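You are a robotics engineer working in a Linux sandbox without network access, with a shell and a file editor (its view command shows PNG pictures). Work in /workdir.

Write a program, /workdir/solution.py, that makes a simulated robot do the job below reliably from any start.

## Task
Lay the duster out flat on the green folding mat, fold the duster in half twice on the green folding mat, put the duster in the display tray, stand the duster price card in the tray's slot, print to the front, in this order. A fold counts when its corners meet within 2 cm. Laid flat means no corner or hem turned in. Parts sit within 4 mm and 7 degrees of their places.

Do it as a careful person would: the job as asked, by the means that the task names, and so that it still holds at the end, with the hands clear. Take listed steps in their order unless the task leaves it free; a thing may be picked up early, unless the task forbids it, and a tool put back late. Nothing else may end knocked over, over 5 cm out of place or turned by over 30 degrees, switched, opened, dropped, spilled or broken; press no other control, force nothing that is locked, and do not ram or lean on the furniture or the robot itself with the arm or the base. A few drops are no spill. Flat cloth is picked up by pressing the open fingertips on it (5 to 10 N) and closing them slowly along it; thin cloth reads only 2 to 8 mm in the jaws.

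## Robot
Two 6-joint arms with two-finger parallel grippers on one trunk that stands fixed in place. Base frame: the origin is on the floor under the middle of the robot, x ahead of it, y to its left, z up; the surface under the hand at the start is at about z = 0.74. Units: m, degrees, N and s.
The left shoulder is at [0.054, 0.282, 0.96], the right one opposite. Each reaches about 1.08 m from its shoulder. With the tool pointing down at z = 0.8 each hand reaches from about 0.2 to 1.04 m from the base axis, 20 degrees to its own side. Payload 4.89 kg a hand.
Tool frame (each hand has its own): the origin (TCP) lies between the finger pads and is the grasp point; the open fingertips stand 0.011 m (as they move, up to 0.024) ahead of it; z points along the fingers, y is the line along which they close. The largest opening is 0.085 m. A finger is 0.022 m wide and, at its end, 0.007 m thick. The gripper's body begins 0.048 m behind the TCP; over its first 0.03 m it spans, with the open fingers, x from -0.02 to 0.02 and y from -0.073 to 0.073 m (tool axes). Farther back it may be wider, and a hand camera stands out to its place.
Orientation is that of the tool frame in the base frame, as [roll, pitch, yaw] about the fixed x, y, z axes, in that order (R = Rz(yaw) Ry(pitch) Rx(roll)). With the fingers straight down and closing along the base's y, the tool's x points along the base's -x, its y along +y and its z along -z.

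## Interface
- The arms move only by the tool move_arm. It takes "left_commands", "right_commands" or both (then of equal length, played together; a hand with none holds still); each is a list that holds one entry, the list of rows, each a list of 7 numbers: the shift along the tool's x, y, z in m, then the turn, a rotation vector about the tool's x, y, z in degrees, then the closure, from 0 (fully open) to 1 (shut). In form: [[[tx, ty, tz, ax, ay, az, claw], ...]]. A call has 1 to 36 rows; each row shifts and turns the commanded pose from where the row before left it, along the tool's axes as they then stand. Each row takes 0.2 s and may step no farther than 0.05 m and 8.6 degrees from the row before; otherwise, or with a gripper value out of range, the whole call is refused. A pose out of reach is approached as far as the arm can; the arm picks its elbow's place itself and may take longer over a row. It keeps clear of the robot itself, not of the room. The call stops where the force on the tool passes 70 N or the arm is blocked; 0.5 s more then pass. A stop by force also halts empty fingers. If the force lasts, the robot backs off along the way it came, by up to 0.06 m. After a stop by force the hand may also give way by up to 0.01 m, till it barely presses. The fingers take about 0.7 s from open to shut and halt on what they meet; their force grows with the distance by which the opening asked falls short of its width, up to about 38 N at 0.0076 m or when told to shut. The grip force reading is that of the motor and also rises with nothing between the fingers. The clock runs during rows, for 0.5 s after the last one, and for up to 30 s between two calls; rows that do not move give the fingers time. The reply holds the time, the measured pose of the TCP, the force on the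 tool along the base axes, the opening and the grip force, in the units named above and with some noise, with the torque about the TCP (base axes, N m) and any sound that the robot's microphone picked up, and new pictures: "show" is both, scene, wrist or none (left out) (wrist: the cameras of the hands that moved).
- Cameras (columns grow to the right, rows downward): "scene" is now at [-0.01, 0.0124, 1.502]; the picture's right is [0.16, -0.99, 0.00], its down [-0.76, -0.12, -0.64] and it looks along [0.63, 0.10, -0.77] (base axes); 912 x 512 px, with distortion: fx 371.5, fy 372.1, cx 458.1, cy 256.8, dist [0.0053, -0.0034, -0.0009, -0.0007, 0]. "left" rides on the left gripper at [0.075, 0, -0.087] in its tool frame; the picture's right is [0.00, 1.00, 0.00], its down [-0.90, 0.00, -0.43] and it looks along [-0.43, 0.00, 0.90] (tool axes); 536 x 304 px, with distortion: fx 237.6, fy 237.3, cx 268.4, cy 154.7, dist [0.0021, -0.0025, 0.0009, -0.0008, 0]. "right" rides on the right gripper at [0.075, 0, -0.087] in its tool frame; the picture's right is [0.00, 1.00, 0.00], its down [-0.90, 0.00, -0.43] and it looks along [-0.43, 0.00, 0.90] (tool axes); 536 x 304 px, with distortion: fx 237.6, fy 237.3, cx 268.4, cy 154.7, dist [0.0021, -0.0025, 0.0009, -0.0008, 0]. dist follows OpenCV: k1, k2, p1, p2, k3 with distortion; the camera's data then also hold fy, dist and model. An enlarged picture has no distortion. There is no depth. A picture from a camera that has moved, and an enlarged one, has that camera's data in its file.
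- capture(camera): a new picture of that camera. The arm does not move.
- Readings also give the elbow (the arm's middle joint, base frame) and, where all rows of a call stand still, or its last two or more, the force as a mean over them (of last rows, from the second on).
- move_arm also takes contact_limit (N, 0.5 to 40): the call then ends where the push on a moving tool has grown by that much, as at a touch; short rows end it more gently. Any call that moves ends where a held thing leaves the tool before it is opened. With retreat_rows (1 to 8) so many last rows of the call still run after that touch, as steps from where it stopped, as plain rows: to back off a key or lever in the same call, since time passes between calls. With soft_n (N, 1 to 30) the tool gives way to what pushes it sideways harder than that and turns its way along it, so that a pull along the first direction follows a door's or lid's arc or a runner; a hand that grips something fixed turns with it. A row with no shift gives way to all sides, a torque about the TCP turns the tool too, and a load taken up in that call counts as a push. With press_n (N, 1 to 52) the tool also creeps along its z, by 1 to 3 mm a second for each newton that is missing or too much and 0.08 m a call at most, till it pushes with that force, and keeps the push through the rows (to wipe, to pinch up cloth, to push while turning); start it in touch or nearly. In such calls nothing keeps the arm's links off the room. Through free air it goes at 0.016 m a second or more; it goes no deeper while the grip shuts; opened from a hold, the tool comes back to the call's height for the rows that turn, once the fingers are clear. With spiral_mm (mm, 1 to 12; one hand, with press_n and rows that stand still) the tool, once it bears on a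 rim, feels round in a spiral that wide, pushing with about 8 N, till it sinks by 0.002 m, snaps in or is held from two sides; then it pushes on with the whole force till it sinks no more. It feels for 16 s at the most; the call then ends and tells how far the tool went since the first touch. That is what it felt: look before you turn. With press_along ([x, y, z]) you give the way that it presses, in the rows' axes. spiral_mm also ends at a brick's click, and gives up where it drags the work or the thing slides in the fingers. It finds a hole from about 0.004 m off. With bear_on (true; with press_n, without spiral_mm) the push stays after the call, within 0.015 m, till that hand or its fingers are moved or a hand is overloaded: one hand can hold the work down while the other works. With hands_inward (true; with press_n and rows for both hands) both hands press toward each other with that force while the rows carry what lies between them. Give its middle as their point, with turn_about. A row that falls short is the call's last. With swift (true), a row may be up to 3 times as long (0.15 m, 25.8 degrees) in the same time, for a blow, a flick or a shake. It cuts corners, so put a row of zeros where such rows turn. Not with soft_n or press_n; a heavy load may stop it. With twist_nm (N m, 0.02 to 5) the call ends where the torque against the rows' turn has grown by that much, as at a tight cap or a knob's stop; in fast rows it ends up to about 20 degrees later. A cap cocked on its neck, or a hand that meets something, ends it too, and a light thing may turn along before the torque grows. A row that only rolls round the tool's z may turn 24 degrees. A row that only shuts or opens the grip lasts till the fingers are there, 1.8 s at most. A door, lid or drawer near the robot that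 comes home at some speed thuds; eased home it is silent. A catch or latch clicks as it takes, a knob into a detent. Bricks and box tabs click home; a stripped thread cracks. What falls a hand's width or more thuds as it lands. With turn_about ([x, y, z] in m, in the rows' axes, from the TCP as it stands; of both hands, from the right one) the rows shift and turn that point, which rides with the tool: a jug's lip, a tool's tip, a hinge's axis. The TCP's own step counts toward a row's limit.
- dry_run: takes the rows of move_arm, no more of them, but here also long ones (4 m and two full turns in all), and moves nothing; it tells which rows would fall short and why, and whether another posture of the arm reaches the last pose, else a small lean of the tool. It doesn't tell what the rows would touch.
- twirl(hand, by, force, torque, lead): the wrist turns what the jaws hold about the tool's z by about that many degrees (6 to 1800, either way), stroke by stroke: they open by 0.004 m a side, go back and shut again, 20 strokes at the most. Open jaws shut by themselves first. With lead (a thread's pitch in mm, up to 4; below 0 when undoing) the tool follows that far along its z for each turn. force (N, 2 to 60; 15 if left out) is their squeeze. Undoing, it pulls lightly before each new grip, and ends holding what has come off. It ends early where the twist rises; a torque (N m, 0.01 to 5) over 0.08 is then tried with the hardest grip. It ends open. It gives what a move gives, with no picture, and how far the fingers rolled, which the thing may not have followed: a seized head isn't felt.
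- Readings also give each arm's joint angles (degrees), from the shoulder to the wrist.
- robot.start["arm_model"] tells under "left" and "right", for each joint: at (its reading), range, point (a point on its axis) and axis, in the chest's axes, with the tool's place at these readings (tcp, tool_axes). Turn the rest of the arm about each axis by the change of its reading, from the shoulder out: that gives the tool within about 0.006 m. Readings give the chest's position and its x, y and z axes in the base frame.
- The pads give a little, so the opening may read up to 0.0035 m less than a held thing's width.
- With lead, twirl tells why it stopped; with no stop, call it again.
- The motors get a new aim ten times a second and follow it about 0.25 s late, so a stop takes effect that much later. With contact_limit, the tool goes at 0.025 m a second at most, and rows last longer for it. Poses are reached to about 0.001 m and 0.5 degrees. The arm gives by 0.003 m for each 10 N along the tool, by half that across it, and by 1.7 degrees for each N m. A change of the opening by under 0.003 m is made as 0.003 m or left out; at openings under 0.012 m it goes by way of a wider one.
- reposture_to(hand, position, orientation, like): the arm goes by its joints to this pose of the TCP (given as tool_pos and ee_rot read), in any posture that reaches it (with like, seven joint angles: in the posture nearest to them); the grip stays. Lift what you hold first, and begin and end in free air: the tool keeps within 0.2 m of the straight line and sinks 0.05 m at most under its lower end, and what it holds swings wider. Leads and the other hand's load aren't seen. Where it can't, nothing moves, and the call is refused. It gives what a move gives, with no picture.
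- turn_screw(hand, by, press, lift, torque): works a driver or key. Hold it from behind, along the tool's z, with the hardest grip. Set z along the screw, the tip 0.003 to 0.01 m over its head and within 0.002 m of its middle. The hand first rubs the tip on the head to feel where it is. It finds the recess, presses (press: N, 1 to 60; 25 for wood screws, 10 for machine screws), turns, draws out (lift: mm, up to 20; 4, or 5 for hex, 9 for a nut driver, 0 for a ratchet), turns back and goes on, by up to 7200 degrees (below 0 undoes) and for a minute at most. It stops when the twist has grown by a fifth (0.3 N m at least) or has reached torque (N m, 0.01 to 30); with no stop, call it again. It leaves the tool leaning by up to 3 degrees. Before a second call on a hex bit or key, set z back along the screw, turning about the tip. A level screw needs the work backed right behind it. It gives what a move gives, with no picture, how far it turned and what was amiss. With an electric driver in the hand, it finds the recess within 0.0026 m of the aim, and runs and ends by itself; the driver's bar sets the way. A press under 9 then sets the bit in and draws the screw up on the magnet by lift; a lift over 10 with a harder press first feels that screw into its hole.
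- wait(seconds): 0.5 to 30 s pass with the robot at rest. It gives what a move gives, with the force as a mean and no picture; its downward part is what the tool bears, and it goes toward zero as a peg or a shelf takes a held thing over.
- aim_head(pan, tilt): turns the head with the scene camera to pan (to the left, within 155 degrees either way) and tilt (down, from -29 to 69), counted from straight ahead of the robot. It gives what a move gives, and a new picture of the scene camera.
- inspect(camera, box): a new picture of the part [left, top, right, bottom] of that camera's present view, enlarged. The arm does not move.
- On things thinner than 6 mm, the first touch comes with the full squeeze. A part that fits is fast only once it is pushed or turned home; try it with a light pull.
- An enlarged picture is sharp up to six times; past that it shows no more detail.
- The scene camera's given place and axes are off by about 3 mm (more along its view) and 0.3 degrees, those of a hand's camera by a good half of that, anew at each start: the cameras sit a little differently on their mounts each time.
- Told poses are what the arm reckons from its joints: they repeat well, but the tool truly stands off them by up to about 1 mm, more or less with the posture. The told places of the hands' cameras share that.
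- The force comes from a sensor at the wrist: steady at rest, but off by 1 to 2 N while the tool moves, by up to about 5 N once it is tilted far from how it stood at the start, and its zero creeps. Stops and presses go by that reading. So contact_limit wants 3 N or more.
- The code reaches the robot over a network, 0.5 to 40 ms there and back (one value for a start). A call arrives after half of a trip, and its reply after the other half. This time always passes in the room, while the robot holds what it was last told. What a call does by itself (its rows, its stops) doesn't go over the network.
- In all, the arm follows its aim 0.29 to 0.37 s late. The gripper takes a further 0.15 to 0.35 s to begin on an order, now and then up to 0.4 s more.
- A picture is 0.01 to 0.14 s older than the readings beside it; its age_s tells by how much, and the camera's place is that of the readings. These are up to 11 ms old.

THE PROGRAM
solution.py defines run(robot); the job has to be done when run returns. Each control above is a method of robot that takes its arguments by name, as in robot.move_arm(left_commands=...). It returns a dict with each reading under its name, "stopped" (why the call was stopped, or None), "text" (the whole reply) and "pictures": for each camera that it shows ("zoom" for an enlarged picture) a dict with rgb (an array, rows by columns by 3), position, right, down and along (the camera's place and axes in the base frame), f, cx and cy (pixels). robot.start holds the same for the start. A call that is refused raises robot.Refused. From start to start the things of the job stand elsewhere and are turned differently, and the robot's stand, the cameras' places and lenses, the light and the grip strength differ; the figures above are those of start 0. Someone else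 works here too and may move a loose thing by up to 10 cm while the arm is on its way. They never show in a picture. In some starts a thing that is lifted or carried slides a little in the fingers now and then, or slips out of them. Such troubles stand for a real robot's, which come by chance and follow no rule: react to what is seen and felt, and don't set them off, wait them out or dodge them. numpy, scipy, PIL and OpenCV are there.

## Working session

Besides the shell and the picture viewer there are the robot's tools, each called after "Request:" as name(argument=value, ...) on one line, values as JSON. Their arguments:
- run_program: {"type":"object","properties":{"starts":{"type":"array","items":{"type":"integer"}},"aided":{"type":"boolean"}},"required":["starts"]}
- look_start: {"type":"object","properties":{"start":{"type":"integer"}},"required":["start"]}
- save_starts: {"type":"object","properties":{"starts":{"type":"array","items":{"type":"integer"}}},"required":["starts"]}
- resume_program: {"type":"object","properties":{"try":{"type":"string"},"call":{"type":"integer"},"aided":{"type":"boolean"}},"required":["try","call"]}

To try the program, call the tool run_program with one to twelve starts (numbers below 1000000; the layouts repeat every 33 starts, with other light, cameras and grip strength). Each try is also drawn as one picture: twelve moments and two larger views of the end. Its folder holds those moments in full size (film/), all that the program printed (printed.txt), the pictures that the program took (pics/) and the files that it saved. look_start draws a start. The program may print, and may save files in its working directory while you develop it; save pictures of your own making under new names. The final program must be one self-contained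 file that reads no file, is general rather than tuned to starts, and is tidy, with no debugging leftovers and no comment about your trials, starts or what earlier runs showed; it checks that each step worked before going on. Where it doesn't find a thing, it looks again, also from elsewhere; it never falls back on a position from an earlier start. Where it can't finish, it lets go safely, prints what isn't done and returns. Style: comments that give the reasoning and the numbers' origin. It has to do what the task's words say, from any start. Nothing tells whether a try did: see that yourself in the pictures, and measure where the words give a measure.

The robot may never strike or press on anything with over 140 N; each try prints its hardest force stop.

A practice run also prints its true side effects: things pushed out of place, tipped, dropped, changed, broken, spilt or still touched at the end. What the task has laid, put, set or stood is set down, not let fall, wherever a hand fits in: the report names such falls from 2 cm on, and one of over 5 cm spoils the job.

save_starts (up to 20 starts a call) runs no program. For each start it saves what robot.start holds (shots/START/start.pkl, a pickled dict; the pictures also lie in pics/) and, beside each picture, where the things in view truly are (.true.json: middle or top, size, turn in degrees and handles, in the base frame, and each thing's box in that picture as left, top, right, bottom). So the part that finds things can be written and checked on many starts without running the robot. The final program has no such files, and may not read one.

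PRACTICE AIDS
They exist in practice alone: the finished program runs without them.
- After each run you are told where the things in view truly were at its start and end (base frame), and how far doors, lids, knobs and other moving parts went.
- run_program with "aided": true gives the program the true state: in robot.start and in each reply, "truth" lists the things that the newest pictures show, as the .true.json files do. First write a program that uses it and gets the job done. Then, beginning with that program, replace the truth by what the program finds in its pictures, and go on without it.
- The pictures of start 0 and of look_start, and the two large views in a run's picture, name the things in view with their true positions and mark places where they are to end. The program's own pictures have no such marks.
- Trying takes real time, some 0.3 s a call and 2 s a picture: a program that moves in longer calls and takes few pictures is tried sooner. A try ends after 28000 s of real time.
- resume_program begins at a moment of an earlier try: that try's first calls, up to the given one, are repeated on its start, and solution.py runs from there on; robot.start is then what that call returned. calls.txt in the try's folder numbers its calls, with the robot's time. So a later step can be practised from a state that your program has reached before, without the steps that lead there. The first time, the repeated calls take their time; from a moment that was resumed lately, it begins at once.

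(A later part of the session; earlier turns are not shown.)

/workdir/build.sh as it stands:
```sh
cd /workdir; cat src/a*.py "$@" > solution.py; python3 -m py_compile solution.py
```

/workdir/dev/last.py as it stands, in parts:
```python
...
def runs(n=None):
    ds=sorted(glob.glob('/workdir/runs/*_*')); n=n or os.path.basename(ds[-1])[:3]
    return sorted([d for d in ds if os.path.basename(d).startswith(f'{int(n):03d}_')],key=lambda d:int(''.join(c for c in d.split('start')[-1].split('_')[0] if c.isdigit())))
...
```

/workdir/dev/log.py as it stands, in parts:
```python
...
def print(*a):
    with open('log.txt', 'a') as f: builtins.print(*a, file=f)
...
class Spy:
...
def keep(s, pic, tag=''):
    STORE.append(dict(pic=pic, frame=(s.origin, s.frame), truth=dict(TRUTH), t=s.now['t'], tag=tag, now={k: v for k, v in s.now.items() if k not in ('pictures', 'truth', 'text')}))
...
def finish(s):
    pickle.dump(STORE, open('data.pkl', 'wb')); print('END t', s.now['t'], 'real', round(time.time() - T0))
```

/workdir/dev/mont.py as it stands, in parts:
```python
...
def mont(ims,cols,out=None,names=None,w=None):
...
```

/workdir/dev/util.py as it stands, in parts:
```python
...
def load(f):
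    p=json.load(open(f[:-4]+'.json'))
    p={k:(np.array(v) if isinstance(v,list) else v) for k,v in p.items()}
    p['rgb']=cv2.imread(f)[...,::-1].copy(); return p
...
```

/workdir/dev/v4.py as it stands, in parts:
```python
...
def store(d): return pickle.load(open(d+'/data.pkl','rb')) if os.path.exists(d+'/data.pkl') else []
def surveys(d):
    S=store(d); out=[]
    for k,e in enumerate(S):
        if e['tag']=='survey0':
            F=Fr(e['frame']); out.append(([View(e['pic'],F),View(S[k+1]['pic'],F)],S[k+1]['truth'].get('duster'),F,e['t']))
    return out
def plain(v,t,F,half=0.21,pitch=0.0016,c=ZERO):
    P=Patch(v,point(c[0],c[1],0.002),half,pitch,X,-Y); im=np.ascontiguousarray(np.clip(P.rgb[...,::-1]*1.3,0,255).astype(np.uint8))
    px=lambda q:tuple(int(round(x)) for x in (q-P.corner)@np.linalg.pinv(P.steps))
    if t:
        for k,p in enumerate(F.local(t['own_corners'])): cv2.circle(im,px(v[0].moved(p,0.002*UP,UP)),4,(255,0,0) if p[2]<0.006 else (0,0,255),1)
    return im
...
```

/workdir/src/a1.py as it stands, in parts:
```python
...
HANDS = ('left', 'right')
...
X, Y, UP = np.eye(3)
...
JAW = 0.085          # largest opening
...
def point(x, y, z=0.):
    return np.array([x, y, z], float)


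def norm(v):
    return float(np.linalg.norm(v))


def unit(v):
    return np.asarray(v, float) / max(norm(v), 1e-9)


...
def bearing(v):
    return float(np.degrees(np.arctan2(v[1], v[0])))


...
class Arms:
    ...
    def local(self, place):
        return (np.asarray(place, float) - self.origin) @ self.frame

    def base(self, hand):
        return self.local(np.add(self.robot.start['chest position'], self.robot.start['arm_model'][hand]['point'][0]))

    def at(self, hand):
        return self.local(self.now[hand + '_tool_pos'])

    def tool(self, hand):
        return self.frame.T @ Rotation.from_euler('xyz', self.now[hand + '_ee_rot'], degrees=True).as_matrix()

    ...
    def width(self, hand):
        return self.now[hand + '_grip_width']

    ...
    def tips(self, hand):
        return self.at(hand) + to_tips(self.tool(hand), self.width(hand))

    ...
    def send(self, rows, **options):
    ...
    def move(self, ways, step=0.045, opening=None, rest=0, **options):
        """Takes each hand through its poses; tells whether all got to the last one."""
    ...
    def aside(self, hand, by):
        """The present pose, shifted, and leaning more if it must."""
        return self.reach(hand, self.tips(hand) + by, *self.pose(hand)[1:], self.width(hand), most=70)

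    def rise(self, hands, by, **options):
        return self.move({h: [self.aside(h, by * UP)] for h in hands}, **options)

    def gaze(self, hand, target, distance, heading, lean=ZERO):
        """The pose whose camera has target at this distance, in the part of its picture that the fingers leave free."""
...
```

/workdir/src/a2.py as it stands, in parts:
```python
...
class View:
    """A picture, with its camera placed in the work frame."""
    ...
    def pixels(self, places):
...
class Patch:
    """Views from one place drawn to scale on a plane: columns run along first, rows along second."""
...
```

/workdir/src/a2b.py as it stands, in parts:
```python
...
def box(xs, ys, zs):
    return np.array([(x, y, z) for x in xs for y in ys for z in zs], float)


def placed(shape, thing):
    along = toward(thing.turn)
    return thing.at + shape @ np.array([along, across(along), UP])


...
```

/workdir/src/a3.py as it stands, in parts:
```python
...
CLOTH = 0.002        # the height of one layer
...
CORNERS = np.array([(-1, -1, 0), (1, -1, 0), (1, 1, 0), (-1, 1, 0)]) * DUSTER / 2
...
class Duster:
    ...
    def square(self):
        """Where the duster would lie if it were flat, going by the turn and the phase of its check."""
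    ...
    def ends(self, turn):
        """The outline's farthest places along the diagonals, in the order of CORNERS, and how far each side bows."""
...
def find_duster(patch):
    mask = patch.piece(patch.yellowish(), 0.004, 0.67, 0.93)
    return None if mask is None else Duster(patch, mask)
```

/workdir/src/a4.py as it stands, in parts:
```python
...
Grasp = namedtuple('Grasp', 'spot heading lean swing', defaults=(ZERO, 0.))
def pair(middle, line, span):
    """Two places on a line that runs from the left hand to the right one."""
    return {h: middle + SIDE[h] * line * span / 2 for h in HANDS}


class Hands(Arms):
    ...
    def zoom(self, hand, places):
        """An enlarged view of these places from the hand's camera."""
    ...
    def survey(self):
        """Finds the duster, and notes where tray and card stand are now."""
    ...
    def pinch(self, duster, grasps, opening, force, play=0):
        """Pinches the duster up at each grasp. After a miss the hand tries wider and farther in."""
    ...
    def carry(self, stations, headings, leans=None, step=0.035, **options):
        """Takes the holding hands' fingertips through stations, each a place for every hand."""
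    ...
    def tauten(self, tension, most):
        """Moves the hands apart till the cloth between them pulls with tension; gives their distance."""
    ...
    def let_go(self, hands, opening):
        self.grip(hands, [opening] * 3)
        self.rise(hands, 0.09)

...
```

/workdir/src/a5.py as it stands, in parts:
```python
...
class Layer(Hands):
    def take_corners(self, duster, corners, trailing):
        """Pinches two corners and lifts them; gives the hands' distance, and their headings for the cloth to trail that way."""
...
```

Request:
run_program(starts=[4,9,21,23,30,32,11,5,1,17,26,13], aided=true)

```text
start 4: the program ran to its end; ended at 128 s after 65 calls; force stops 0; side effects: none; picture: runs/032_start4/film.png
truly, at the start (base frame, m): duster middle [0.746, 0.137, 0.761], its own corners [[0.751, 0.217, 0.744], [0.653, 0.128, 0.759], [0.66, 0.037, 0.743], [0.793, 0.139, 0.772]], 36% lying open; green folding mat top [0.741, 0.171, 0.742], turned -135.0 degrees; tray top [0.462, -0.03, 0.744], turned -135.0 degrees; duster price card middle [0.693, -0.192, 0.782], turned -100.0 degrees; display tray middle [0.466, -0.035, 0.765], turned -135.0 degrees; travel bottle middle [0.858, 0.457, 0.793], turned -163.0 degrees; card stand middle [0.694, -0.192, 0.752], turned -100.0 degrees; travel bottle middle [0.9, 0.521, 0.793], turned -150.0 degrees; price ticket middle [0.946, 0.412, 0.808], turned -135.0 degrees
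truly, at the end (base frame, m): duster middle [0.73, 0.179, 0.743], its own corners [[0.719, 0.401, 0.743], [0.507, 0.169, 0.743], [0.741, -0.047, 0.747], [0.952, 0.186, 0.743]], 100% lying open; green folding mat top [0.741, 0.171, 0.742], turned -135.0 degrees; tray top [0.462, -0.03, 0.744], turned -135.0 degrees; duster price card middle [0.693, -0.192, 0.782], turned -100.0 degrees; display tray middle [0.466, -0.035, 0.765], turned -135.0 degrees; card stand middle [0.694, -0.192, 0.752], turned -100.0 degrees

start 9: the program ran to its end; ended at 96 s after 53 calls; force stops 0; side effects: none; picture: runs/032_start9/film.png
truly, at the start (base frame, m): duster middle [0.786, 0.053, 0.762], its own corners [[0.772, 0.133, 0.743], [0.695, 0.051, 0.743], [0.746, -0.084, 0.743], [0.783, 0.116, 0.786]], 31% lying open; green folding mat top [0.741, 0.171, 0.742], turned -135.0 degrees; tray top [0.462, -0.03, 0.744], turned -135.0 degrees; duster price card middle [0.704, -0.18, 0.782], turned -134.0 degrees; card stand middle [0.705, -0.181, 0.752], turned -134.0 degrees; display tray middle [0.466, -0.035, 0.765], turned -135.0 degrees; travel bottle middle [0.858, 0.457, 0.793], turned -163.0 degrees; price ticket middle [0.946, 0.412, 0.808], turned -135.0 degrees
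truly, at the end (base frame, m): duster middle [0.74, 0.175, 0.743], its own corners [[0.74, 0.396, 0.75], [0.515, 0.174, 0.743], [0.74, -0.05, 0.747], [0.962, 0.173, 0.743]], 100% lying open; green folding mat top [0.741, 0.171, 0.742], turned -135.0 degrees; tray top [0.462, -0.03, 0.744], turned -135.0 degrees; duster price card middle [0.704, -0.18, 0.782], turned -134.0 degrees; display tray middle [0.466, -0.035, 0.765], turned -135.0 degrees; card stand middle [0.705, -0.181, 0.752], turned -134.0 degrees

start 21: the program ran to its end; ended at 118 s after 54 calls; force stops 0; side effects: none; picture: runs/032_start21/film.png
truly, at the start (base frame, m): duster middle [0.776, 0.111, 0.758], its own corners [[0.771, 0.201, 0.743], [0.69, 0.124, 0.743], [0.672, -0.011, 0.741], [0.883, 0.097, 0.767]], 34% lying open; green folding mat top [0.776, 0.206, 0.742], turned -135.0 degrees; tray top [0.497, 0.005, 0.744], turned -135.0 degrees; duster price card middle [0.808, -0.112, 0.782], turned -166.0 degrees; travel bottle middle [0.893, 0.493, 0.793], turned -163.0 degrees; price ticket middle [0.981, 0.447, 0.808], turned -135.0 degrees; travel bottle middle [0.936, 0.556, 0.793], turned -150.0 degrees; price ticket middle [1.042, 0.508, 0.808], turned -135.0 degrees; travel bottle middle [0.999, 0.599, 0.793], turned -95.0 degrees
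truly, at the end (base frame, m): duster middle [0.777, 0.209, 0.743], its own corners [[0.784, 0.433, 0.743], [0.555, 0.214, 0.743], [0.778, -0.014, 0.743], [0.997, 0.2, 0.743]], 100% lying open; green folding mat top [0.776, 0.206, 0.742], turned -135.0 degrees; tray top [0.497, 0.005, 0.744], turned -135.0 degrees; duster price card middle [0.808, -0.112, 0.782], turned -166.0 degrees; display tray middle [0.502, 0.001, 0.765], turned -135.0 degrees; card stand middle [0.808, -0.113, 0.752], turned -166.0 degrees

start 23: the program ran to its end; ended at 120 s after 54 calls; force stops 0; side effects: none; picture: runs/032_start23/film.png
truly, at the start (base frame, m): duster middle [0.77, 0.163, 0.761], its own corners [[0.779, 0.255, 0.743], [0.683, 0.187, 0.743], [0.677, 0.07, 0.743], [0.829, 0.189, 0.778]], 35% lying open; green folding mat top [0.741, 0.171, 0.742], turned -135.0 degrees; tray top [0.462, -0.03, 0.744], turned -135.0 degrees; duster price card middle [0.567, -0.178, 0.782], turned -133.0 degrees; card stand middle [0.568, -0.179, 0.752], turned -133.0 degrees; display tray middle [0.466, -0.035, 0.765], turned -135.0 degrees; travel bottle middle [0.858, 0.457, 0.793], turned -163.0 degrees
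truly, at the end (base frame, m): duster middle [0.734, 0.177, 0.743], its own corners [[0.729, 0.403, 0.747], [0.511, 0.172, 0.743], [0.738, -0.045, 0.755], [0.952, 0.179, 0.756]], 100% lying open; green folding mat top [0.741, 0.171, 0.742], turned -135.0 degrees; tray top [0.462, -0.03, 0.744], turned -135.0 degrees; duster price card middle [0.567, -0.178, 0.782], turned -133.0 degrees; card stand middle [0.568, -0.179, 0.752], turned -133.0 degrees; display tray middle [0.466, -0.035, 0.765], turned -135.0 degrees

start 30: the program ran to its end; ended at 117 s after 56 calls; force stops 0; side effects: none; picture: runs/032_start30/film.png
truly, at the start (base frame, m): duster middle [0.783, 0.081, 0.76], its own corners [[0.767, 0.168, 0.743], [0.692, 0.089, 0.743], [0.765, -0.044, 0.743], [0.815, 0.116, 0.774]], 36% lying open; green folding mat top [0.776, 0.136, 0.742], turned -135.0 degrees; tray top [0.497, -0.066, 0.744], turned -135.0 degrees; duster price card middle [0.641, -0.152, 0.782], turned -136.0 degrees; card stand middle [0.642, -0.153, 0.752], turned -136.0 degrees; display tray middle [0.502, -0.07, 0.765], turned -135.0 degrees
truly, at the end (base frame, m): duster middle [0.766, 0.136, 0.744], its own corners [[0.775, 0.361, 0.743], [0.547, 0.143, 0.743], [0.777, -0.052, 0.743], [0.98, 0.121, 0.743]], 96% lying open; green folding mat top [0.776, 0.136, 0.742], turned -135.0 degrees; tray top [0.497, -0.066, 0.744], turned -135.0 degrees; duster price card middle [0.641, -0.152, 0.782], turned -136.0 degrees; card stand middle [0.642, -0.153, 0.752], turned -136.0 degrees; display tray middle [0.502, -0.07, 0.765], turned -135.0 degrees

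start 32: the program ran to its end; ended at 92 s after 50 calls; force stops 0; side effects: none; picture: runs/032_start32/film.png
truly, at the start (base frame, m): duster middle [0.787, 0.13, 0.758], its own corners [[0.769, 0.211, 0.743], [0.7, 0.126, 0.743], [0.737, -0.011, 0.77], [0.886, 0.164, 0.743]], 37% lying open; green folding mat top [0.741, 0.171, 0.742], turned -135.0 degrees; tray top [0.462, -0.03, 0.744], turned -135.0 degrees; duster price card middle [0.65, -0.166, 0.782], turned -146.0 degrees; card stand middle [0.651, -0.167, 0.752], turned -146.0 degrees; display tray middle [0.466, -0.035, 0.765], turned -135.0 degrees; travel bottle middle [0.858, 0.457, 0.793], turned -163.0 degrees; price ticket middle [0.946, 0.412, 0.808], turned -135.0 degrees; travel bottle middle [0.9, 0.521, 0.793], turned -150.0 degrees; price ticket middle [1.007, 0.473, 0.808], turned -135.0 degrees
truly, at the end (base frame, m): duster middle [0.751, 0.172, 0.743], its own corners [[0.764, 0.392, 0.747], [0.526, 0.185, 0.743], [0.741, -0.046, 0.744], [0.938, 0.166, 0.743]], 100% lying open; green folding mat top [0.741, 0.171, 0.742], turned -135.0 degrees; tray top [0.462, -0.03, 0.744], turned -135.0 degrees; duster price card middle [0.65, -0.166, 0.782], turned -146.0 degrees; display tray middle [0.466, -0.035, 0.765], turned -135.0 degrees; card stand middle [0.651, -0.167, 0.752], turned -146.0 degrees

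start 11: the program ran to its end; ended at 145 s after 57 calls; force stops 0; side effects: none; picture: runs/032_start11/film.png
truly, at the start (base frame, m): duster middle [0.807, 0.164, 0.76], its own corners [[0.794, 0.245, 0.743], [0.729, 0.166, 0.778], [0.714, 0.036, 0.749], [0.913, 0.167, 0.743]], 32% lying open; green folding mat top [0.741, 0.171, 0.742], turned -135.0 degrees; tray top [0.462, -0.03, 0.744], turned -135.0 degrees; duster price card middle [0.619, -0.175, 0.782], turned -123.0 degrees; card stand middle [0.62, -0.176, 0.752], turned -123.0 degrees; display tray middle [0.466, -0.035, 0.765], turned -135.0 degrees; travel bottle middle [0.858, 0.457, 0.793], turned -163.0 degrees
truly, at the end (base frame, m): duster middle [0.754, 0.176, 0.743], its own corners [[0.77, 0.399, 0.743], [0.53, 0.19, 0.743], [0.746, -0.043, 0.743], [0.959, 0.175, 0.744]], 99% lying open; green folding mat top [0.741, 0.171, 0.742], turned -135.0 degrees; tray top [0.462, -0.03, 0.744], turned -135.0 degrees; duster price card middle [0.619, -0.175, 0.782], turned -123.0 degrees; card stand middle [0.62, -0.176, 0.752], turned -123.0 degrees; display tray middle [0.466, -0.035, 0.765], turned -135.0 degrees

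start 5: the program ran to its end; ended at 131 s after 55 calls; force stops 0; side effects: none; picture: runs/032_start5/film.png
truly, at the start (base frame, m): duster middle [0.819, 0.295, 0.759], its own corners [[0.809, 0.38, 0.743], [0.731, 0.296, 0.743], [0.758, 0.161, 0.743], [0.937, 0.325, 0.743]], 41% lying open; green folding mat top [0.741, 0.313, 0.742], turned -135.0 degrees; tray top [0.462, 0.111, 0.744], turned -135.0 degrees; duster price card middle [0.662, -0.053, 0.782], turned -164.0 degrees; card stand middle [0.662, -0.054, 0.752], turned -164.0 degrees; display tray middle [0.466, 0.107, 0.765], turned -135.0 degrees; travel bottle middle [0.858, 0.599, 0.793], turned -163.0 degrees; price ticket middle [0.946, 0.553, 0.808], turned -135.0 degrees; travel bottle middle [0.9, 0.663, 0.793], turned -150.0 degrees
truly, at the end (base frame, m): duster middle [0.738, 0.317, 0.743], its own corners [[0.737, 0.539, 0.75], [0.514, 0.316, 0.743], [0.741, 0.095, 0.755], [0.955, 0.318, 0.752]], 100% lying open; green folding mat top [0.741, 0.313, 0.742], turned -135.0 degrees; tray top [0.462, 0.111, 0.744], turned -135.0 degrees; duster price card middle [0.662, -0.053, 0.782], turned -164.0 degrees; display tray middle [0.466, 0.107, 0.765], turned -135.0 degrees; card stand middle [0.662, -0.054, 0.752], turned -164.0 degrees

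start 1: the program ran to its end; ended at 89 s after 45 calls; force stops 0; side effects: none; picture: runs/032_start1/film.png
truly, at the start (base frame, m): duster middle [0.764, 0.121, 0.76], its own corners [[0.751, 0.203, 0.743], [0.676, 0.111, 0.743], [0.725, -0.034, 0.743], [0.89, 0.171, 0.743]], 40% lying open; green folding mat top [0.741, 0.171, 0.742], turned -135.0 degrees; tray top [0.462, -0.03, 0.744], turned -135.0 degrees; duster price card middle [0.617, -0.2, 0.782], turned -162.0 degrees; card stand middle [0.618, -0.201, 0.752], turned -162.0 degrees; travel bottle middle [0.858, 0.457, 0.793], turned -163.0 degrees; display tray middle [0.466, -0.035, 0.765], turned -135.0 degrees; price ticket middle [0.946, 0.412, 0.808], turned -135.0 degrees; travel bottle middle [0.9, 0.521, 0.793], turned -150.0 degrees
truly, at the end (base frame, m): duster middle [0.738, 0.171, 0.743], its own corners [[0.726, 0.395, 0.743], [0.517, 0.158, 0.743], [0.744, -0.043, 0.76], [0.956, 0.177, 0.743]], 99% lying open; green folding mat top [0.741, 0.171, 0.742], turned -135.0 degrees; tray top [0.462, -0.03, 0.744], turned -135.0 degrees; duster price card middle [0.617, -0.2, 0.782], turned -162.0 degrees; card stand middle [0.618, -0.201, 0.752], turned -162.0 degrees; display tray middle [0.466, -0.035, 0.765], turned -135.0 degrees

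start 17: the program ran to its end; ended at 110 s after 50 calls; force stops 0; side effects: none; picture: runs/032_start17/film.png
truly, at the start (base frame, m): duster middle [0.803, 0.225, 0.759], its own corners [[0.787, 0.333, 0.743], [0.704, 0.221, 0.754], [0.734, 0.103, 0.743], [0.91, 0.236, 0.743]], 40% lying open; green folding mat top [0.741, 0.242, 0.742], turned -135.0 degrees; tray top [0.462, 0.04, 0.744], turned -135.0 degrees; duster price card middle [0.702, -0.145, 0.782], turned -170.0 degrees; display tray middle [0.466, 0.036, 0.765], turned -135.0 degrees; card stand middle [0.702, -0.146, 0.752], turned -170.0 degrees; travel bottle middle [0.858, 0.528, 0.793], turned -163.0 degrees; price ticket middle [0.946, 0.483, 0.808], turned -135.0 degrees; travel bottle middle [0.9, 0.592, 0.793], turned -150.0 degrees; price ticket middle [1.007, 0.543, 0.808], turned -135.0 degrees; travel bottle middle [0.964, 0.634, 0.793], turned -95.0 degrees
truly, at the end (base frame, m): duster middle [0.742, 0.254, 0.743], its own corners [[0.738, 0.471, 0.754], [0.52, 0.25, 0.743], [0.749, 0.028, 0.747], [0.931, 0.256, 0.743]], 100% lying open; green folding mat top [0.741, 0.242, 0.742], turned -135.0 degrees; tray top [0.462, 0.04, 0.744], turned -135.0 degrees; duster price card middle [0.702, -0.145, 0.782], turned -170.0 degrees; display tray middle [0.466, 0.036, 0.765], turned -135.0 degrees; card stand middle [0.702, -0.146, 0.752], turned -170.0 degrees

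start 26: the program ran to its end; ended at 99 s after 52 calls; force stops 0; side effects: none; picture: runs/032_start26/film.png
truly, at the start (base frame, m): duster middle [0.755, 0.239, 0.761], its own corners [[0.753, 0.333, 0.743], [0.669, 0.209, 0.743], [0.69, 0.142, 0.743], [0.894, 0.255, 0.743]], 37% lying open; green folding mat top [0.741, 0.313, 0.742], turned -135.0 degrees; tray top [0.462, 0.111, 0.744], turned -135.0 degrees; duster price card middle [0.616, -0.026, 0.782], turned -139.0 degrees; card stand middle [0.616, -0.026, 0.752], turned -139.0 degrees; display tray middle [0.466, 0.107, 0.765], turned -135.0 degrees; travel bottle middle [0.858, 0.599, 0.793], turned -163.0 degrees; travel bottle middle [0.9, 0.663, 0.793], turned -150.0 degrees; price ticket middle [0.946, 0.553, 0.808], turned -135.0 degrees
truly, at the end (base frame, m): duster middle [0.741, 0.308, 0.744], its own corners [[0.719, 0.504, 0.743], [0.522, 0.308, 0.743], [0.746, 0.088, 0.743], [0.963, 0.308, 0.743]], 95% lying open; green folding mat top [0.741, 0.313, 0.742], turned -135.0 degrees; tray top [0.462, 0.111, 0.744], turned -135.0 degrees; duster price card middle [0.616, -0.026, 0.782], turned -139.0 degrees; card stand middle [0.616, -0.026, 0.752], turned -139.0 degrees; display tray middle [0.466, 0.107, 0.765], turned -135.0 degrees

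start 13: the program ran to its end; ended at 93 s after 45 calls; force stops 0; side effects: none; picture: runs/032_start13/film.png
truly, at the start (base frame, m): duster middle [0.862, 0.154, 0.758], its own corners [[0.874, 0.239, 0.743], [0.773, 0.191, 0.759], [0.733, 0.058, 0.743], [1.007, 0.105, 0.741]], 38% lying open; green folding mat top [0.776, 0.206, 0.742], turned -135.0 degrees; tray top [0.497, 0.005, 0.744], turned -135.0 degrees; duster price card middle [0.662, -0.179, 0.782], turned -158.0 degrees; card stand middle [0.662, -0.18, 0.752], turned -158.0 degrees; travel bottle middle [0.893, 0.493, 0.793], turned -163.0 degrees; display tray middle [0.502, 0.001, 0.765], turned -135.0 degrees; price ticket middle [0.981, 0.447, 0.808], turned -135.0 degrees; travel bottle middle [0.936, 0.556, 0.793], turned -150.0 degrees; price ticket middle [1.042, 0.508, 0.808], turned -135.0 degrees
truly, at the end (base frame, m): duster middle [0.759, 0.211, 0.743], its own corners [[0.742, 0.434, 0.743], [0.537, 0.194, 0.743], [0.777, -0.014, 0.743], [0.981, 0.226, 0.743]], 100% lying open; green folding mat top [0.776, 0.206, 0.742], turned -135.0 degrees; tray top [0.497, 0.005, 0.744], turned -135.0 degrees; duster price card middle [0.662, -0.179, 0.782], turned -158.0 degrees; display tray middle [0.502, 0.001, 0.765], turned -135.0 degrees; card stand middle [0.662, -0.18, 0.752], turned -158.0 degrees
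```

```bash
cd /workdir/dev; python3 v4.py 032 -3,-2,-1 9 all 0.0022; cd ..; for s in 4 9 21 23 30 32 11 5 1 17 26 13; do echo $s $(grep "rate" runs/032_start$s/log.txt | tail -1| cut -c1-150) $(grep -c "squeeze" runs/032_start$s/log.txt) $(grep "REACH\|MOVE\|MISS\|FAIL" runs/032_start$s/log.txt | cut -c1-100); done
```

```text
4 rate [ 3. -10.] 3.0 sides [311. 316. 312. 314.] diag [446, 441] bows [3. 2. 3. 4.] miss [2. 5. 1. 5.] 2
9 rate [-0. -0.] 0.0 sides [316. 319. 316. 315.] diag [448, 447] bows [3. 2. 3. 3.] miss [1. 3. 0. 2.] 2
21 rate [-2. 1.] -1.0 sides [316. 317. 305. 315.] diag [445, 441] bows [3. 3. 7. 3.] miss [3. 5. 6. 7.] 2
23 rate [ 1. -7.] 1.0 sides [316. 319. 314. 321.] diag [453, 444] bows [1. 3. 7. 2.] miss [4. 3. 3. 2.] 2
30 rate [ 9. -4.] -2.0 sides [313. 311. 279. 314.] diag [429, 431] bows [3. 5. 5. 5.] miss [ 3. 7. 28. 11.] 3
32 rate [-6. 10.] -3.0 sides [315. 316. 307. 294.] diag [439, 431] bows [ 1. 5. 27. 6.] miss [ 1. 4. 9. 23.] 2 MISS 0.007 ['left', 'right']
11 rate [-12. 8.] -3.0 sides [315. 314. 305. 296.] diag [438, 432] bows [ 3. 4. 16. 4.] miss [ 3. 3. 10. 18.] 4 MOVE stopped in row 1 (right hand): the held thing left the tool; the commanded pose is now the
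5 rate [-1. -2.] 1.0 sides [314. 319. 312. 314.] diag [448, 442] bows [3. 1. 5. 3.] miss [3. 5. 1. 4.] 2
1 rate [ 3. -0.] 2.0 sides [313. 310. 308. 316.] diag [445, 437] bows [2. 6. 5. 4.] miss [3. 5. 4. 7.] 2
17 rate [-7. -4.] 1.0 sides [312. 320. 292. 312.] diag [447, 427] bows [ 4. 3. 4. 21.] miss [ 1. 4. 3. 23.] 2
26 rate [3. 5.] 0.0 sides [293. 308. 306. 310.] diag [425, 436] bows [ 4. 4. 3. 10.] miss [19. 7. 10. 6.] 2
13 rate [ 11. -12.] 4.0 sides [315. 316. 314. 316.] diag [448, 444] bows [2. 2. 3. 2.] miss [2. 2. 3. 3.] 2
```

View /workdir/view/v.png

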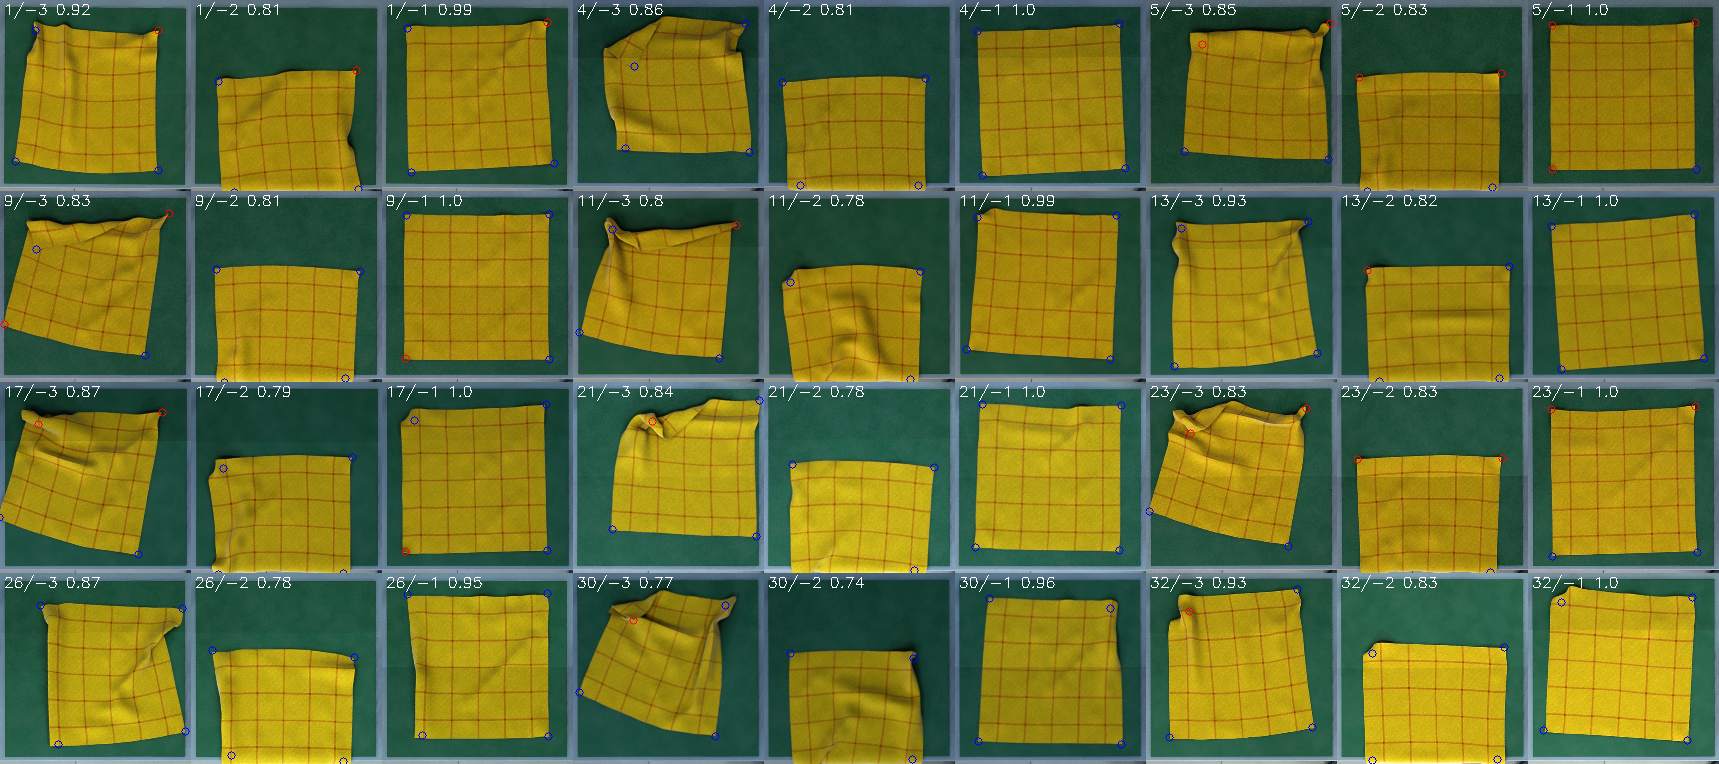

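```bash
cd /workdir/dev; cat > v5.py <<'E'
from v4 import *
# v5 RUN start:cornerIndex ... : close-ups of the corner in the last three surveys
n=sys.argv[1]; ks=[int(x) for x in sys.argv[2].split(',')]; ims=[];nm=[]
for k in ks:
  for a in sys.argv[3:]:
    s,c=map(int,a.split(':')); d=[r for r in runs(n) if r.endswith('start%d'%s)][0]; v,t,F,tt=surveys(d)[k]
    D=find_duster(Patch(v,point(0,0.03,CLOTH),0.32)); e=D.ends(D.square().turn)[0][c]
    ims.append(plain(v,t,F,half=0.055,pitch=0.0004,c=e-0.1*CORNERS[c])); nm.append(f'{s}/{k} top {t["top_z"] if t else ""}')
mont(ims,len(sys.argv)-3,'/workdir/view/v.png',nm)
E
python3 v5.py 032 -3,-2,-1 11:3 17:3 32:3 26:0 30:2 21:3
```

```text
(no output)
```

View /workdir/view/v.png

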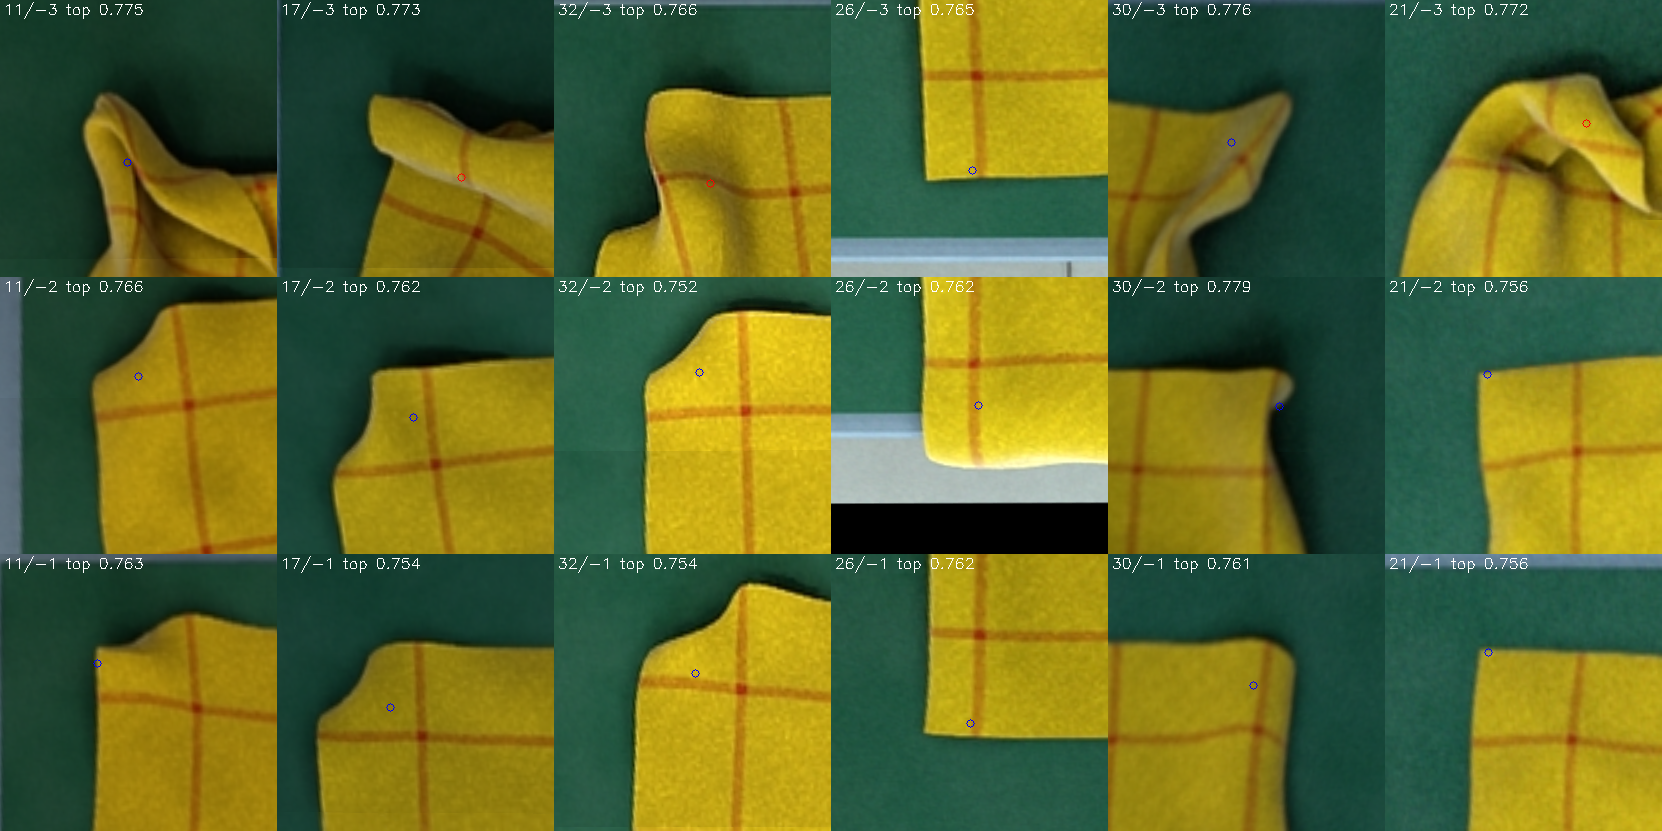

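```bash
cd /workdir; ls shots | tr '\n' ' '; tail -3 runs/032_start17/calls.txt | cut -c1-150;  tail -1 runs/032_start32/calls.txt | cut -c1-150; tail -1 runs/032_start26/calls.txt | cut -c1-150; cat >> dev/log.py <<'E'
def resumed(cls, robot, run):
    """dev: state of an earlier try"""
    now = robot.start; n = int(run.split('start')[-1]); spy = Spy(robot)
    spy.start = pickle.load(open('/workdir/shots/%d/start.pkl' % (n if n < 33 else n % 33), 'rb'))
    s = cls(spy); s.now = now; s.origin, s.frame = pickle.load(open('/workdir/runs/%s/data.pkl' % run, 'rb'))[-1]['frame']
    s.closure = {h: 1 if s.width(h) < 0.009 else float(np.clip(1 - s.width(h) / JAW, 0, 1)) for h in HANDS}
    s.near, s.far = sorted(HANDS, key=lambda h: norm(s.base(h)))
    return s
def rate(d):
    sq = d.square(); ends, bows = d.ends(sq.turn); sides = np.linalg.norm(np.roll(ends, -1, 0) - ends, axis=1)
    miss = np.linalg.norm((placed(CORNERS, sq) - ends)[:, :2], axis=1)
    print(' rate', (sq.at[:2] * 1000).round(), sq.turn, 'sides', (sides * 1000).round(), 'diag', [round(1000 * norm(ends[k] - ends[k + 2])) for k in (0, 1)], 'bows', (bows * 1000).round(), 'miss', (miss * 1000).round())
    return sq, ends, sides
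def diag(s, tag=''):
    o = s.local(TRUTH['duster']['own_corners']); print('  TRUE', tag, *(o * 1000).round().astype(int), (np.linalg.norm(o - np.roll(o, -1, 0), axis=1) * 1000).round().astype(int), [round(1000 * norm(o[k] - o[k + 2])) for k in (0, 1)])
E
cat > dev/c5.py <<'E'
RUN = '032_start17'
def run(robot):
    s = resumed(Layer, robot, RUN)
    try:
        d = s.survey(); sq, ends, sides = rate(d)
        # lift by a pleat 6 cm inside the corner and watch from the other hand
        c = placed(CORNERS, sq)[3]; inw = unit(sq.at - c)
        s.pinch(d, {'left': Grasp(c + 0.075 * inw + 0.002 * UP, bearing(inw) + 90)}, 0.055, 7, play=15)
        s.rise(['left'], 0.07, rest=2)
        s.move({'right': [s.gaze('right', s.tips('left') - 0.04 * UP, 0.3, 180, -X * 50)]}, rest=1, show='wrist'); diag(s, 'lifted')
        s.zoom('right', s.tips('left') + box((-0.06, 0.06), (-0.08, 0.08), (-0.09, 0.01)))
        for amp in (0.02, 0.05):
            up = UP @ s.tool('left')
            s.send({'left': [[*(k * amp * up), 0, 0, 0, 1] for k in (1, -1, 1, -1, 1, -1, 0, 0)]}, swift=True, show='both'); diag(s, 'shaken')
            s.zoom('right', s.tips('left') + box((-0.06, 0.06), (-0.08, 0.08), (-0.09, 0.01)))
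        s.move({'left': [s.aside('left', -0.075 * UP)]}); s.let_go(['left'], 0.05)
        d = s.survey(); rate(d); diag(s)
    except Exception as e:
        print('FAIL', traceback.format_exc()[-600:])
    finish(s)
E
sh build.sh dev/log.py dev/c5.py
```

```text
0 1 10 11 12 13 132 14 15 16 165 17 18 19 198 2 20 21 22 23 231 24 25 26 264 27 28 29 297 3 30 31 32 33 330 363 396 4 5 6 66 7 8 9 99 48 109.9 s inspect
49 110.2 s inspect
50 110.2 s inspect
50 91.8 s inspect
52 98.7 s inspect
```

Request:
resume_program(try="032_start17", call=47, aided=true)

```text
start 17: the program ran to its end; ended at 138 s after 22 calls; force stops 0; side effects: none; picture: runs/033_start17/film.png
truly, at the start (base frame, m): duster middle [0.803, 0.225, 0.759], its own corners [[0.787, 0.333, 0.743], [0.704, 0.221, 0.754], [0.734, 0.103, 0.743], [0.91, 0.236, 0.743]], 40% lying open; green folding mat top [0.741, 0.242, 0.742], turned -135.0 degrees; tray top [0.462, 0.04, 0.744], turned -135.0 degrees; duster price card middle [0.702, -0.145, 0.782], turned -170.0 degrees; display tray middle [0.466, 0.036, 0.765], turned -135.0 degrees; card stand middle [0.702, -0.146, 0.752], turned -170.0 degrees; travel bottle middle [0.858, 0.528, 0.793], turned -163.0 degrees; price ticket middle [0.946, 0.483, 0.808], turned -135.0 degrees; travel bottle middle [0.9, 0.592, 0.793], turned -150.0 degrees; price ticket middle [1.007, 0.543, 0.808], turned -135.0 degrees; travel bottle middle [0.964, 0.634, 0.793], turned -95.0 degrees
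truly, at the end (base frame, m): duster middle [0.779, 0.253, 0.747], its own corners [[0.798, 0.454, 0.753], [0.56, 0.251, 0.743], [0.8, 0.044, 0.747], [0.886, 0.257, 0.749]], 85% lying open; green folding mat top [0.741, 0.242, 0.742], turned -135.0 degrees; tray top [0.462, 0.04, 0.744], turned -135.0 degrees; duster price card middle [0.702, -0.145, 0.782], turned -170.0 degrees; display tray middle [0.466, 0.036, 0.765], turned -135.0 degrees; card stand middle [0.702, -0.146, 0.752], turned -170.0 degrees
```

```bash
cd /workdir; cut -c1-220 runs/033_start17/log.txt; cd dev; cat > v6.py <<'E'
from v4 import *
# v6 RUNDIR idx,... cols [height]: raw kept pictures
S=store('/workdir/runs/'+sys.argv[1]); ks=[int(x) for x in sys.argv[2].split(',')] if sys.argv[2]!='all' else range(len(S)); H=int(sys.argv[4]) if len(sys.argv)>4 else 300
ims=[]
for k in ks:
    im=np.ascontiguousarray(np.clip(S[k]['pic']['rgb'][...,::-1]*1.3,0,255).astype(np.uint8)); f=min(H/im.shape[0],1.6*H/im.shape[1]); ims.append(cv2.resize(im,None,fx=f,fy=f,interpolation=cv2.INTER_AREA))
mont(ims,int(sys.argv[3]),'/workdir/view/v.png',[f"{k} {S[k]['tag']}" for k in ks])
E
python3 v6.py 033_start17 3,4,5,6 4 260
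```

```text
SURVEY 3 call 4 t 111.0 area 0.993 open 1.0 top 0.012 [-155 -163   12] [ 155 -161    1] [150 158   5] [-140  126    1] [289 311 319 292]
 rate [-7. -4.] 1.0 sides [313. 319. 294. 311.] diag [447, 427] bows [ 4.  2.  5. 20.] miss [ 1.  3.  3. 22.]
 stance ('left', 46, array([0., 0.]))
  offset [2 0] 0.0
 squeeze [0.002]
  TRUE lifted [-172 -137   12] [ 138 -145    1] [125 173   5] [-103   95   48] [311 318 244 245] [429, 343]
  TRUE shaken [-177 -128   12] [ 133 -140    1] [116 177   5] [-102   94   48] [311 317 238 237] [423, 335]
  TRUE shaken [-186 -108   11] [ 126 -133    1] [103 183   5] [-100   95   50] [313 317 226 224] [410, 325]
SURVEY 10 call 22 t 137.7 area 0.835 open 0.85 top 0.039 [-186 -108   11] [ 126 -133    1] [103 183   5] [-109   93    7] [216 313 317 230]
 rate [-13.  30.] -8.0 sides [314. 318. 184. 289.] diag [413, 357] bows [ 9.  6.  4. 59.] miss [ 5. 16. 69. 82.]
  TRUE  [-186 -108   11] [ 126 -133    1] [103 183   5] [-109   93    7] [313 317 230 216] [410, 326]
END t 137.7 real 540
```

View /workdir/view/v.png

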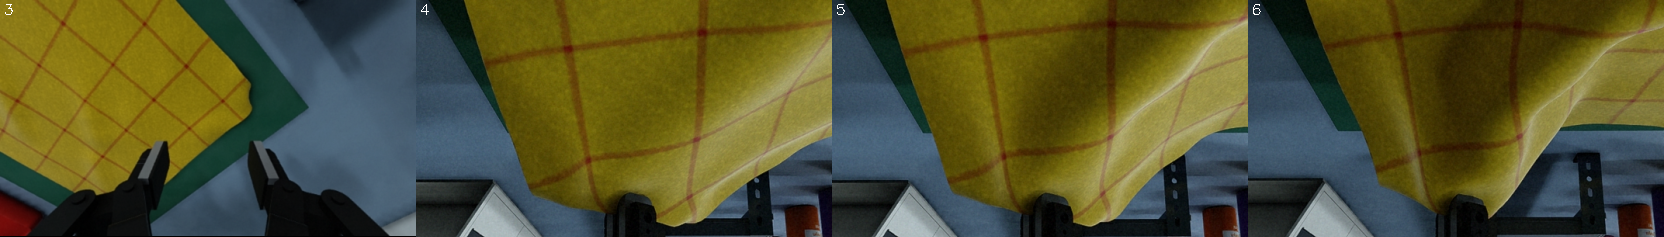

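```bash
cd /workdir; cat > dev/c5.py <<'E'
RUN = '032_start17'
def run(robot):
    s = resumed(Layer, robot, RUN)
    try:
        d = s.survey(); sq, ends, sides = rate(d)
        span, headings = s.take_corners(d, ends[:2], Y)
        s.carry([pair(point(0, y, z), X, span) for y, z in ((-0.02, 0.24), (0.0, 0.40))], headings, step=0.04, rest=2)
        span = s.tauten(1.5, 0.32)
        def see(tag):
            s.robot.wait(seconds=1.0); pic = s.robot.inspect(camera='scene', box=[300, 100, 660, 400])['pictures']['zoom']; keep(s, pic, tag); diag(s, tag)
        see('hang')
        for tag, v in (('v4', 0.04 * Y), ('z5', 0.05 * UP), ('v9', 0.09 * Y), ('z10', 0.1 * UP)):
            s.send({h: [[*(k * v @ s.tool(h)), 0, 0, 0, 1] for k in (1, 0, -1, 0, 1, 0, -1, 0)] for h in HANDS}, swift=True); print(s.now['stopped'], s.now['t'], [s.width(h) for h in HANDS]); see(tag)
    except Exception as e:
        print('FAIL', traceback.format_exc()[-600:])
    finish(s)
E
sh build.sh dev/log.py dev/c5.py
```

```text
(no output)
```

Request:
resume_program(try="032_start17", call=47, aided=true)

```text
start 17: the program ran to its end; ended at 165 s after 30 calls; force stops 0; side effects: du duster is still touched; picture: runs/034_start17/film.png
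truly, at the start (base frame, m): duster middle [0.803, 0.225, 0.759], its own corners [[0.787, 0.333, 0.743], [0.704, 0.221, 0.754], [0.734, 0.103, 0.743], [0.91, 0.236, 0.743]], 40% lying open; green folding mat top [0.741, 0.242, 0.742], turned -135.0 degrees; tray top [0.462, 0.04, 0.744], turned -135.0 degrees; duster price card middle [0.702, -0.145, 0.782], turned -170.0 degrees; display tray middle [0.466, 0.036, 0.765], turned -135.0 degrees; card stand middle [0.702, -0.146, 0.752], turned -170.0 degrees; travel bottle middle [0.858, 0.528, 0.793], turned -163.0 degrees; price ticket middle [0.946, 0.483, 0.808], turned -135.0 degrees; travel bottle middle [0.9, 0.592, 0.793], turned -150.0 degrees; price ticket middle [1.007, 0.543, 0.808], turned -135.0 degrees; travel bottle middle [0.964, 0.634, 0.793], turned -95.0 degrees
truly, at the end (base frame, m): duster middle [0.795, 0.165, 1.055], its own corners [[0.865, 0.306, 1.16], [0.704, 0.074, 1.196], [0.695, 0.015, 0.932], [0.839, 0.263, 0.903]], 11% lying open; green folding mat top [0.741, 0.242, 0.742], turned -135.0 degrees; tray top [0.462, 0.04, 0.744], turned -135.0 degrees; duster price card middle [0.702, -0.145, 0.782], turned -170.0 degrees; price ticket middle [0.946, 0.483, 0.808], turned -135.0 degrees; travel bottle middle [0.858, 0.528, 0.793], turned -163.0 degrees; price ticket middle [1.007, 0.543, 0.808], turned -135.0 degrees
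```

```bash
cd /workdir; grep -v "offset\|stance" runs/034_start17/log.txt | cut -c1-220; cd dev; python3 v6.py 034_start17 5,6,7,8,9 5 280
```

```text
SURVEY 3 call 4 t 111.0 area 0.993 open 1.0 top 0.012 [-155 -163   12] [ 155 -161    1] [150 158   5] [-140  126    1] [289 311 319 292]
 rate [-7. -5.] 1.0 sides [313. 319. 292. 312.] diag [447, 428] bows [ 4.  2.  3. 21.] miss [ 1.  3.  3. 23.]
 squeeze [0.0023, 0.0]
 squeeze [0.002]
 taut 0.5 0.284:0.5 0.293:2.3
  TRUE hang [-133   14  411] [147  -1 403] [160  23 137] [-126   24  157] [281 267 286 254] [401, 368]
  REACH left  row 1 (row 1: joint 3 at its end (1 is at the shoulder); short by 0.011 m and 0.0 degrees)
None 156.4 [0.0023, 0.002]
  TRUE v4 [-133   44  411] [148  39 403] [163  69 137] [-122   59  154] [281 268 286 258] [404, 368]
  REACH left  row 1 (row 1: joint 3 at its end (1 is at the shoulder); short by 0.046 m and 0.0 degrees)
None 158.9 [0.0023, 0.002]
  TRUE z5 [-131   42  415] [148  39 452] [204  62 194] [-81  49 160] [282 265 287 260] [403, 371]
  REACH left  row 1 (row 1: joint 3 at its end (1 is at the shoulder); short by 0.088 m and 0.0 degrees)
  REACH right row 1 (row 1: joint 3 at its end (1 is at the shoulder); short by 0.034 m and 0.0 degrees)
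None 161.3 [0.0023, 0.0029]
  TRUE v9 [-130   45  415] [148  94 451] [199 115 188] [-81  55 158] [284 269 288 262] [406, 374]
  REACH left  row 1 (row 1: joint 3 at its end (1 is at the shoulder); short by 0.096 m and 0.0 degrees)
  REACH right row 1 (row 1: joint 3 at its end (1 is at the shoulder); short by 0.097 m and 0.0 degrees)
None 163.7 [0.0023, 0.0029]
  TRUE z10 [-129   44  418] [149  94 454] [197 129 190] [-80  56 161] [285 271 288 262] [407, 374]
END t 163.7 real 243
```

View /workdir/view/v.png

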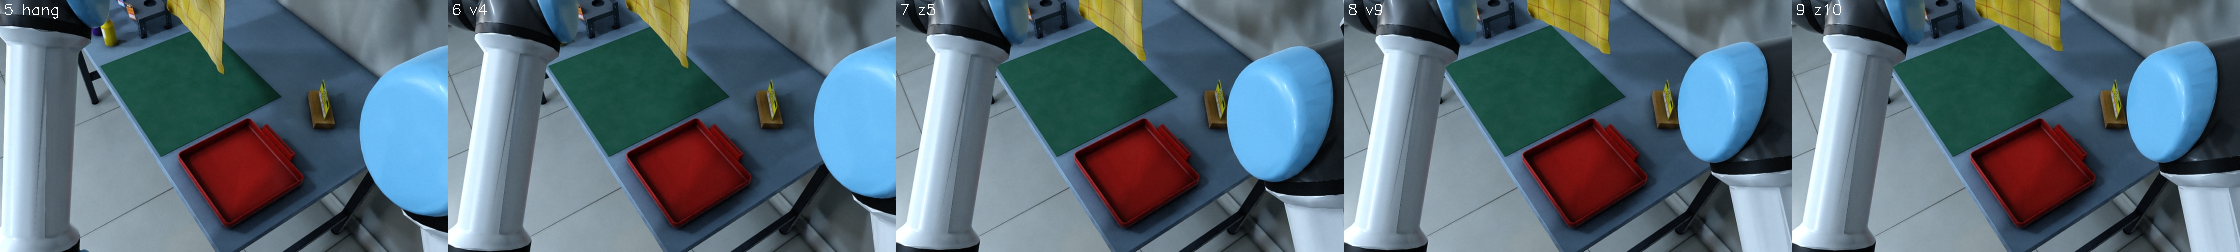

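```bash
cd /workdir; cat > dev/c5.py <<'E'
RUN = '032_start17'
def run(robot):
    s = resumed(Layer, robot, RUN)
    try:
        d = s.survey(); sq, ends, sides = rate(d)
        span, headings = s.take_corners(d, ends[:2], Y)
        s.carry([pair(point(0, y, z), X, span) for y, z in ((-0.02, 0.24), (-0.03, 0.33))], headings, step=0.04, rest=2)
        span = s.tauten(1.5, 0.32)
        cam = View(s.robot.aim_head(pan=15, tilt=45)['pictures']['scene'], s)
        def see(tag):
            s.robot.wait(seconds=0.5); c = s.local(TRUTH['duster']['own_corners'][3]); x, y = cam.pixels(c)
            pic = s.robot.inspect(camera='scene', box=[int(x - 30), int(y - 35), int(x + 40), int(y + 20)])['pictures']['zoom']; keep(s, pic, tag); diag(s, tag)
        see('hang'); see('hang')
        for tag, v, ks in (('v5', 0.05 * Y, (-1, 1, -1, 1)), ('v12', 0.12 * Y, (-1, 0, 1, 0)), ('v12f', 0.14 * Y, (-1, 1, -1, 1)), ('z10', 0.1 * UP + 0.1 * Y, (-1, 1, -1, 1))):
            s.send({h: [[*(k * v @ s.tool(h)), 0, 0, 0, 1] for k in ks] for h in HANDS}, swift=True); print(s.now['stopped'], s.now['t'], [s.width(h) for h in HANDS]); see(tag)
    except Exception as e:
        print('FAIL', traceback.format_exc()[-600:])
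    finish(s)
E
sh build.sh dev/log.py dev/c5.py
```

```text
(no output)
```

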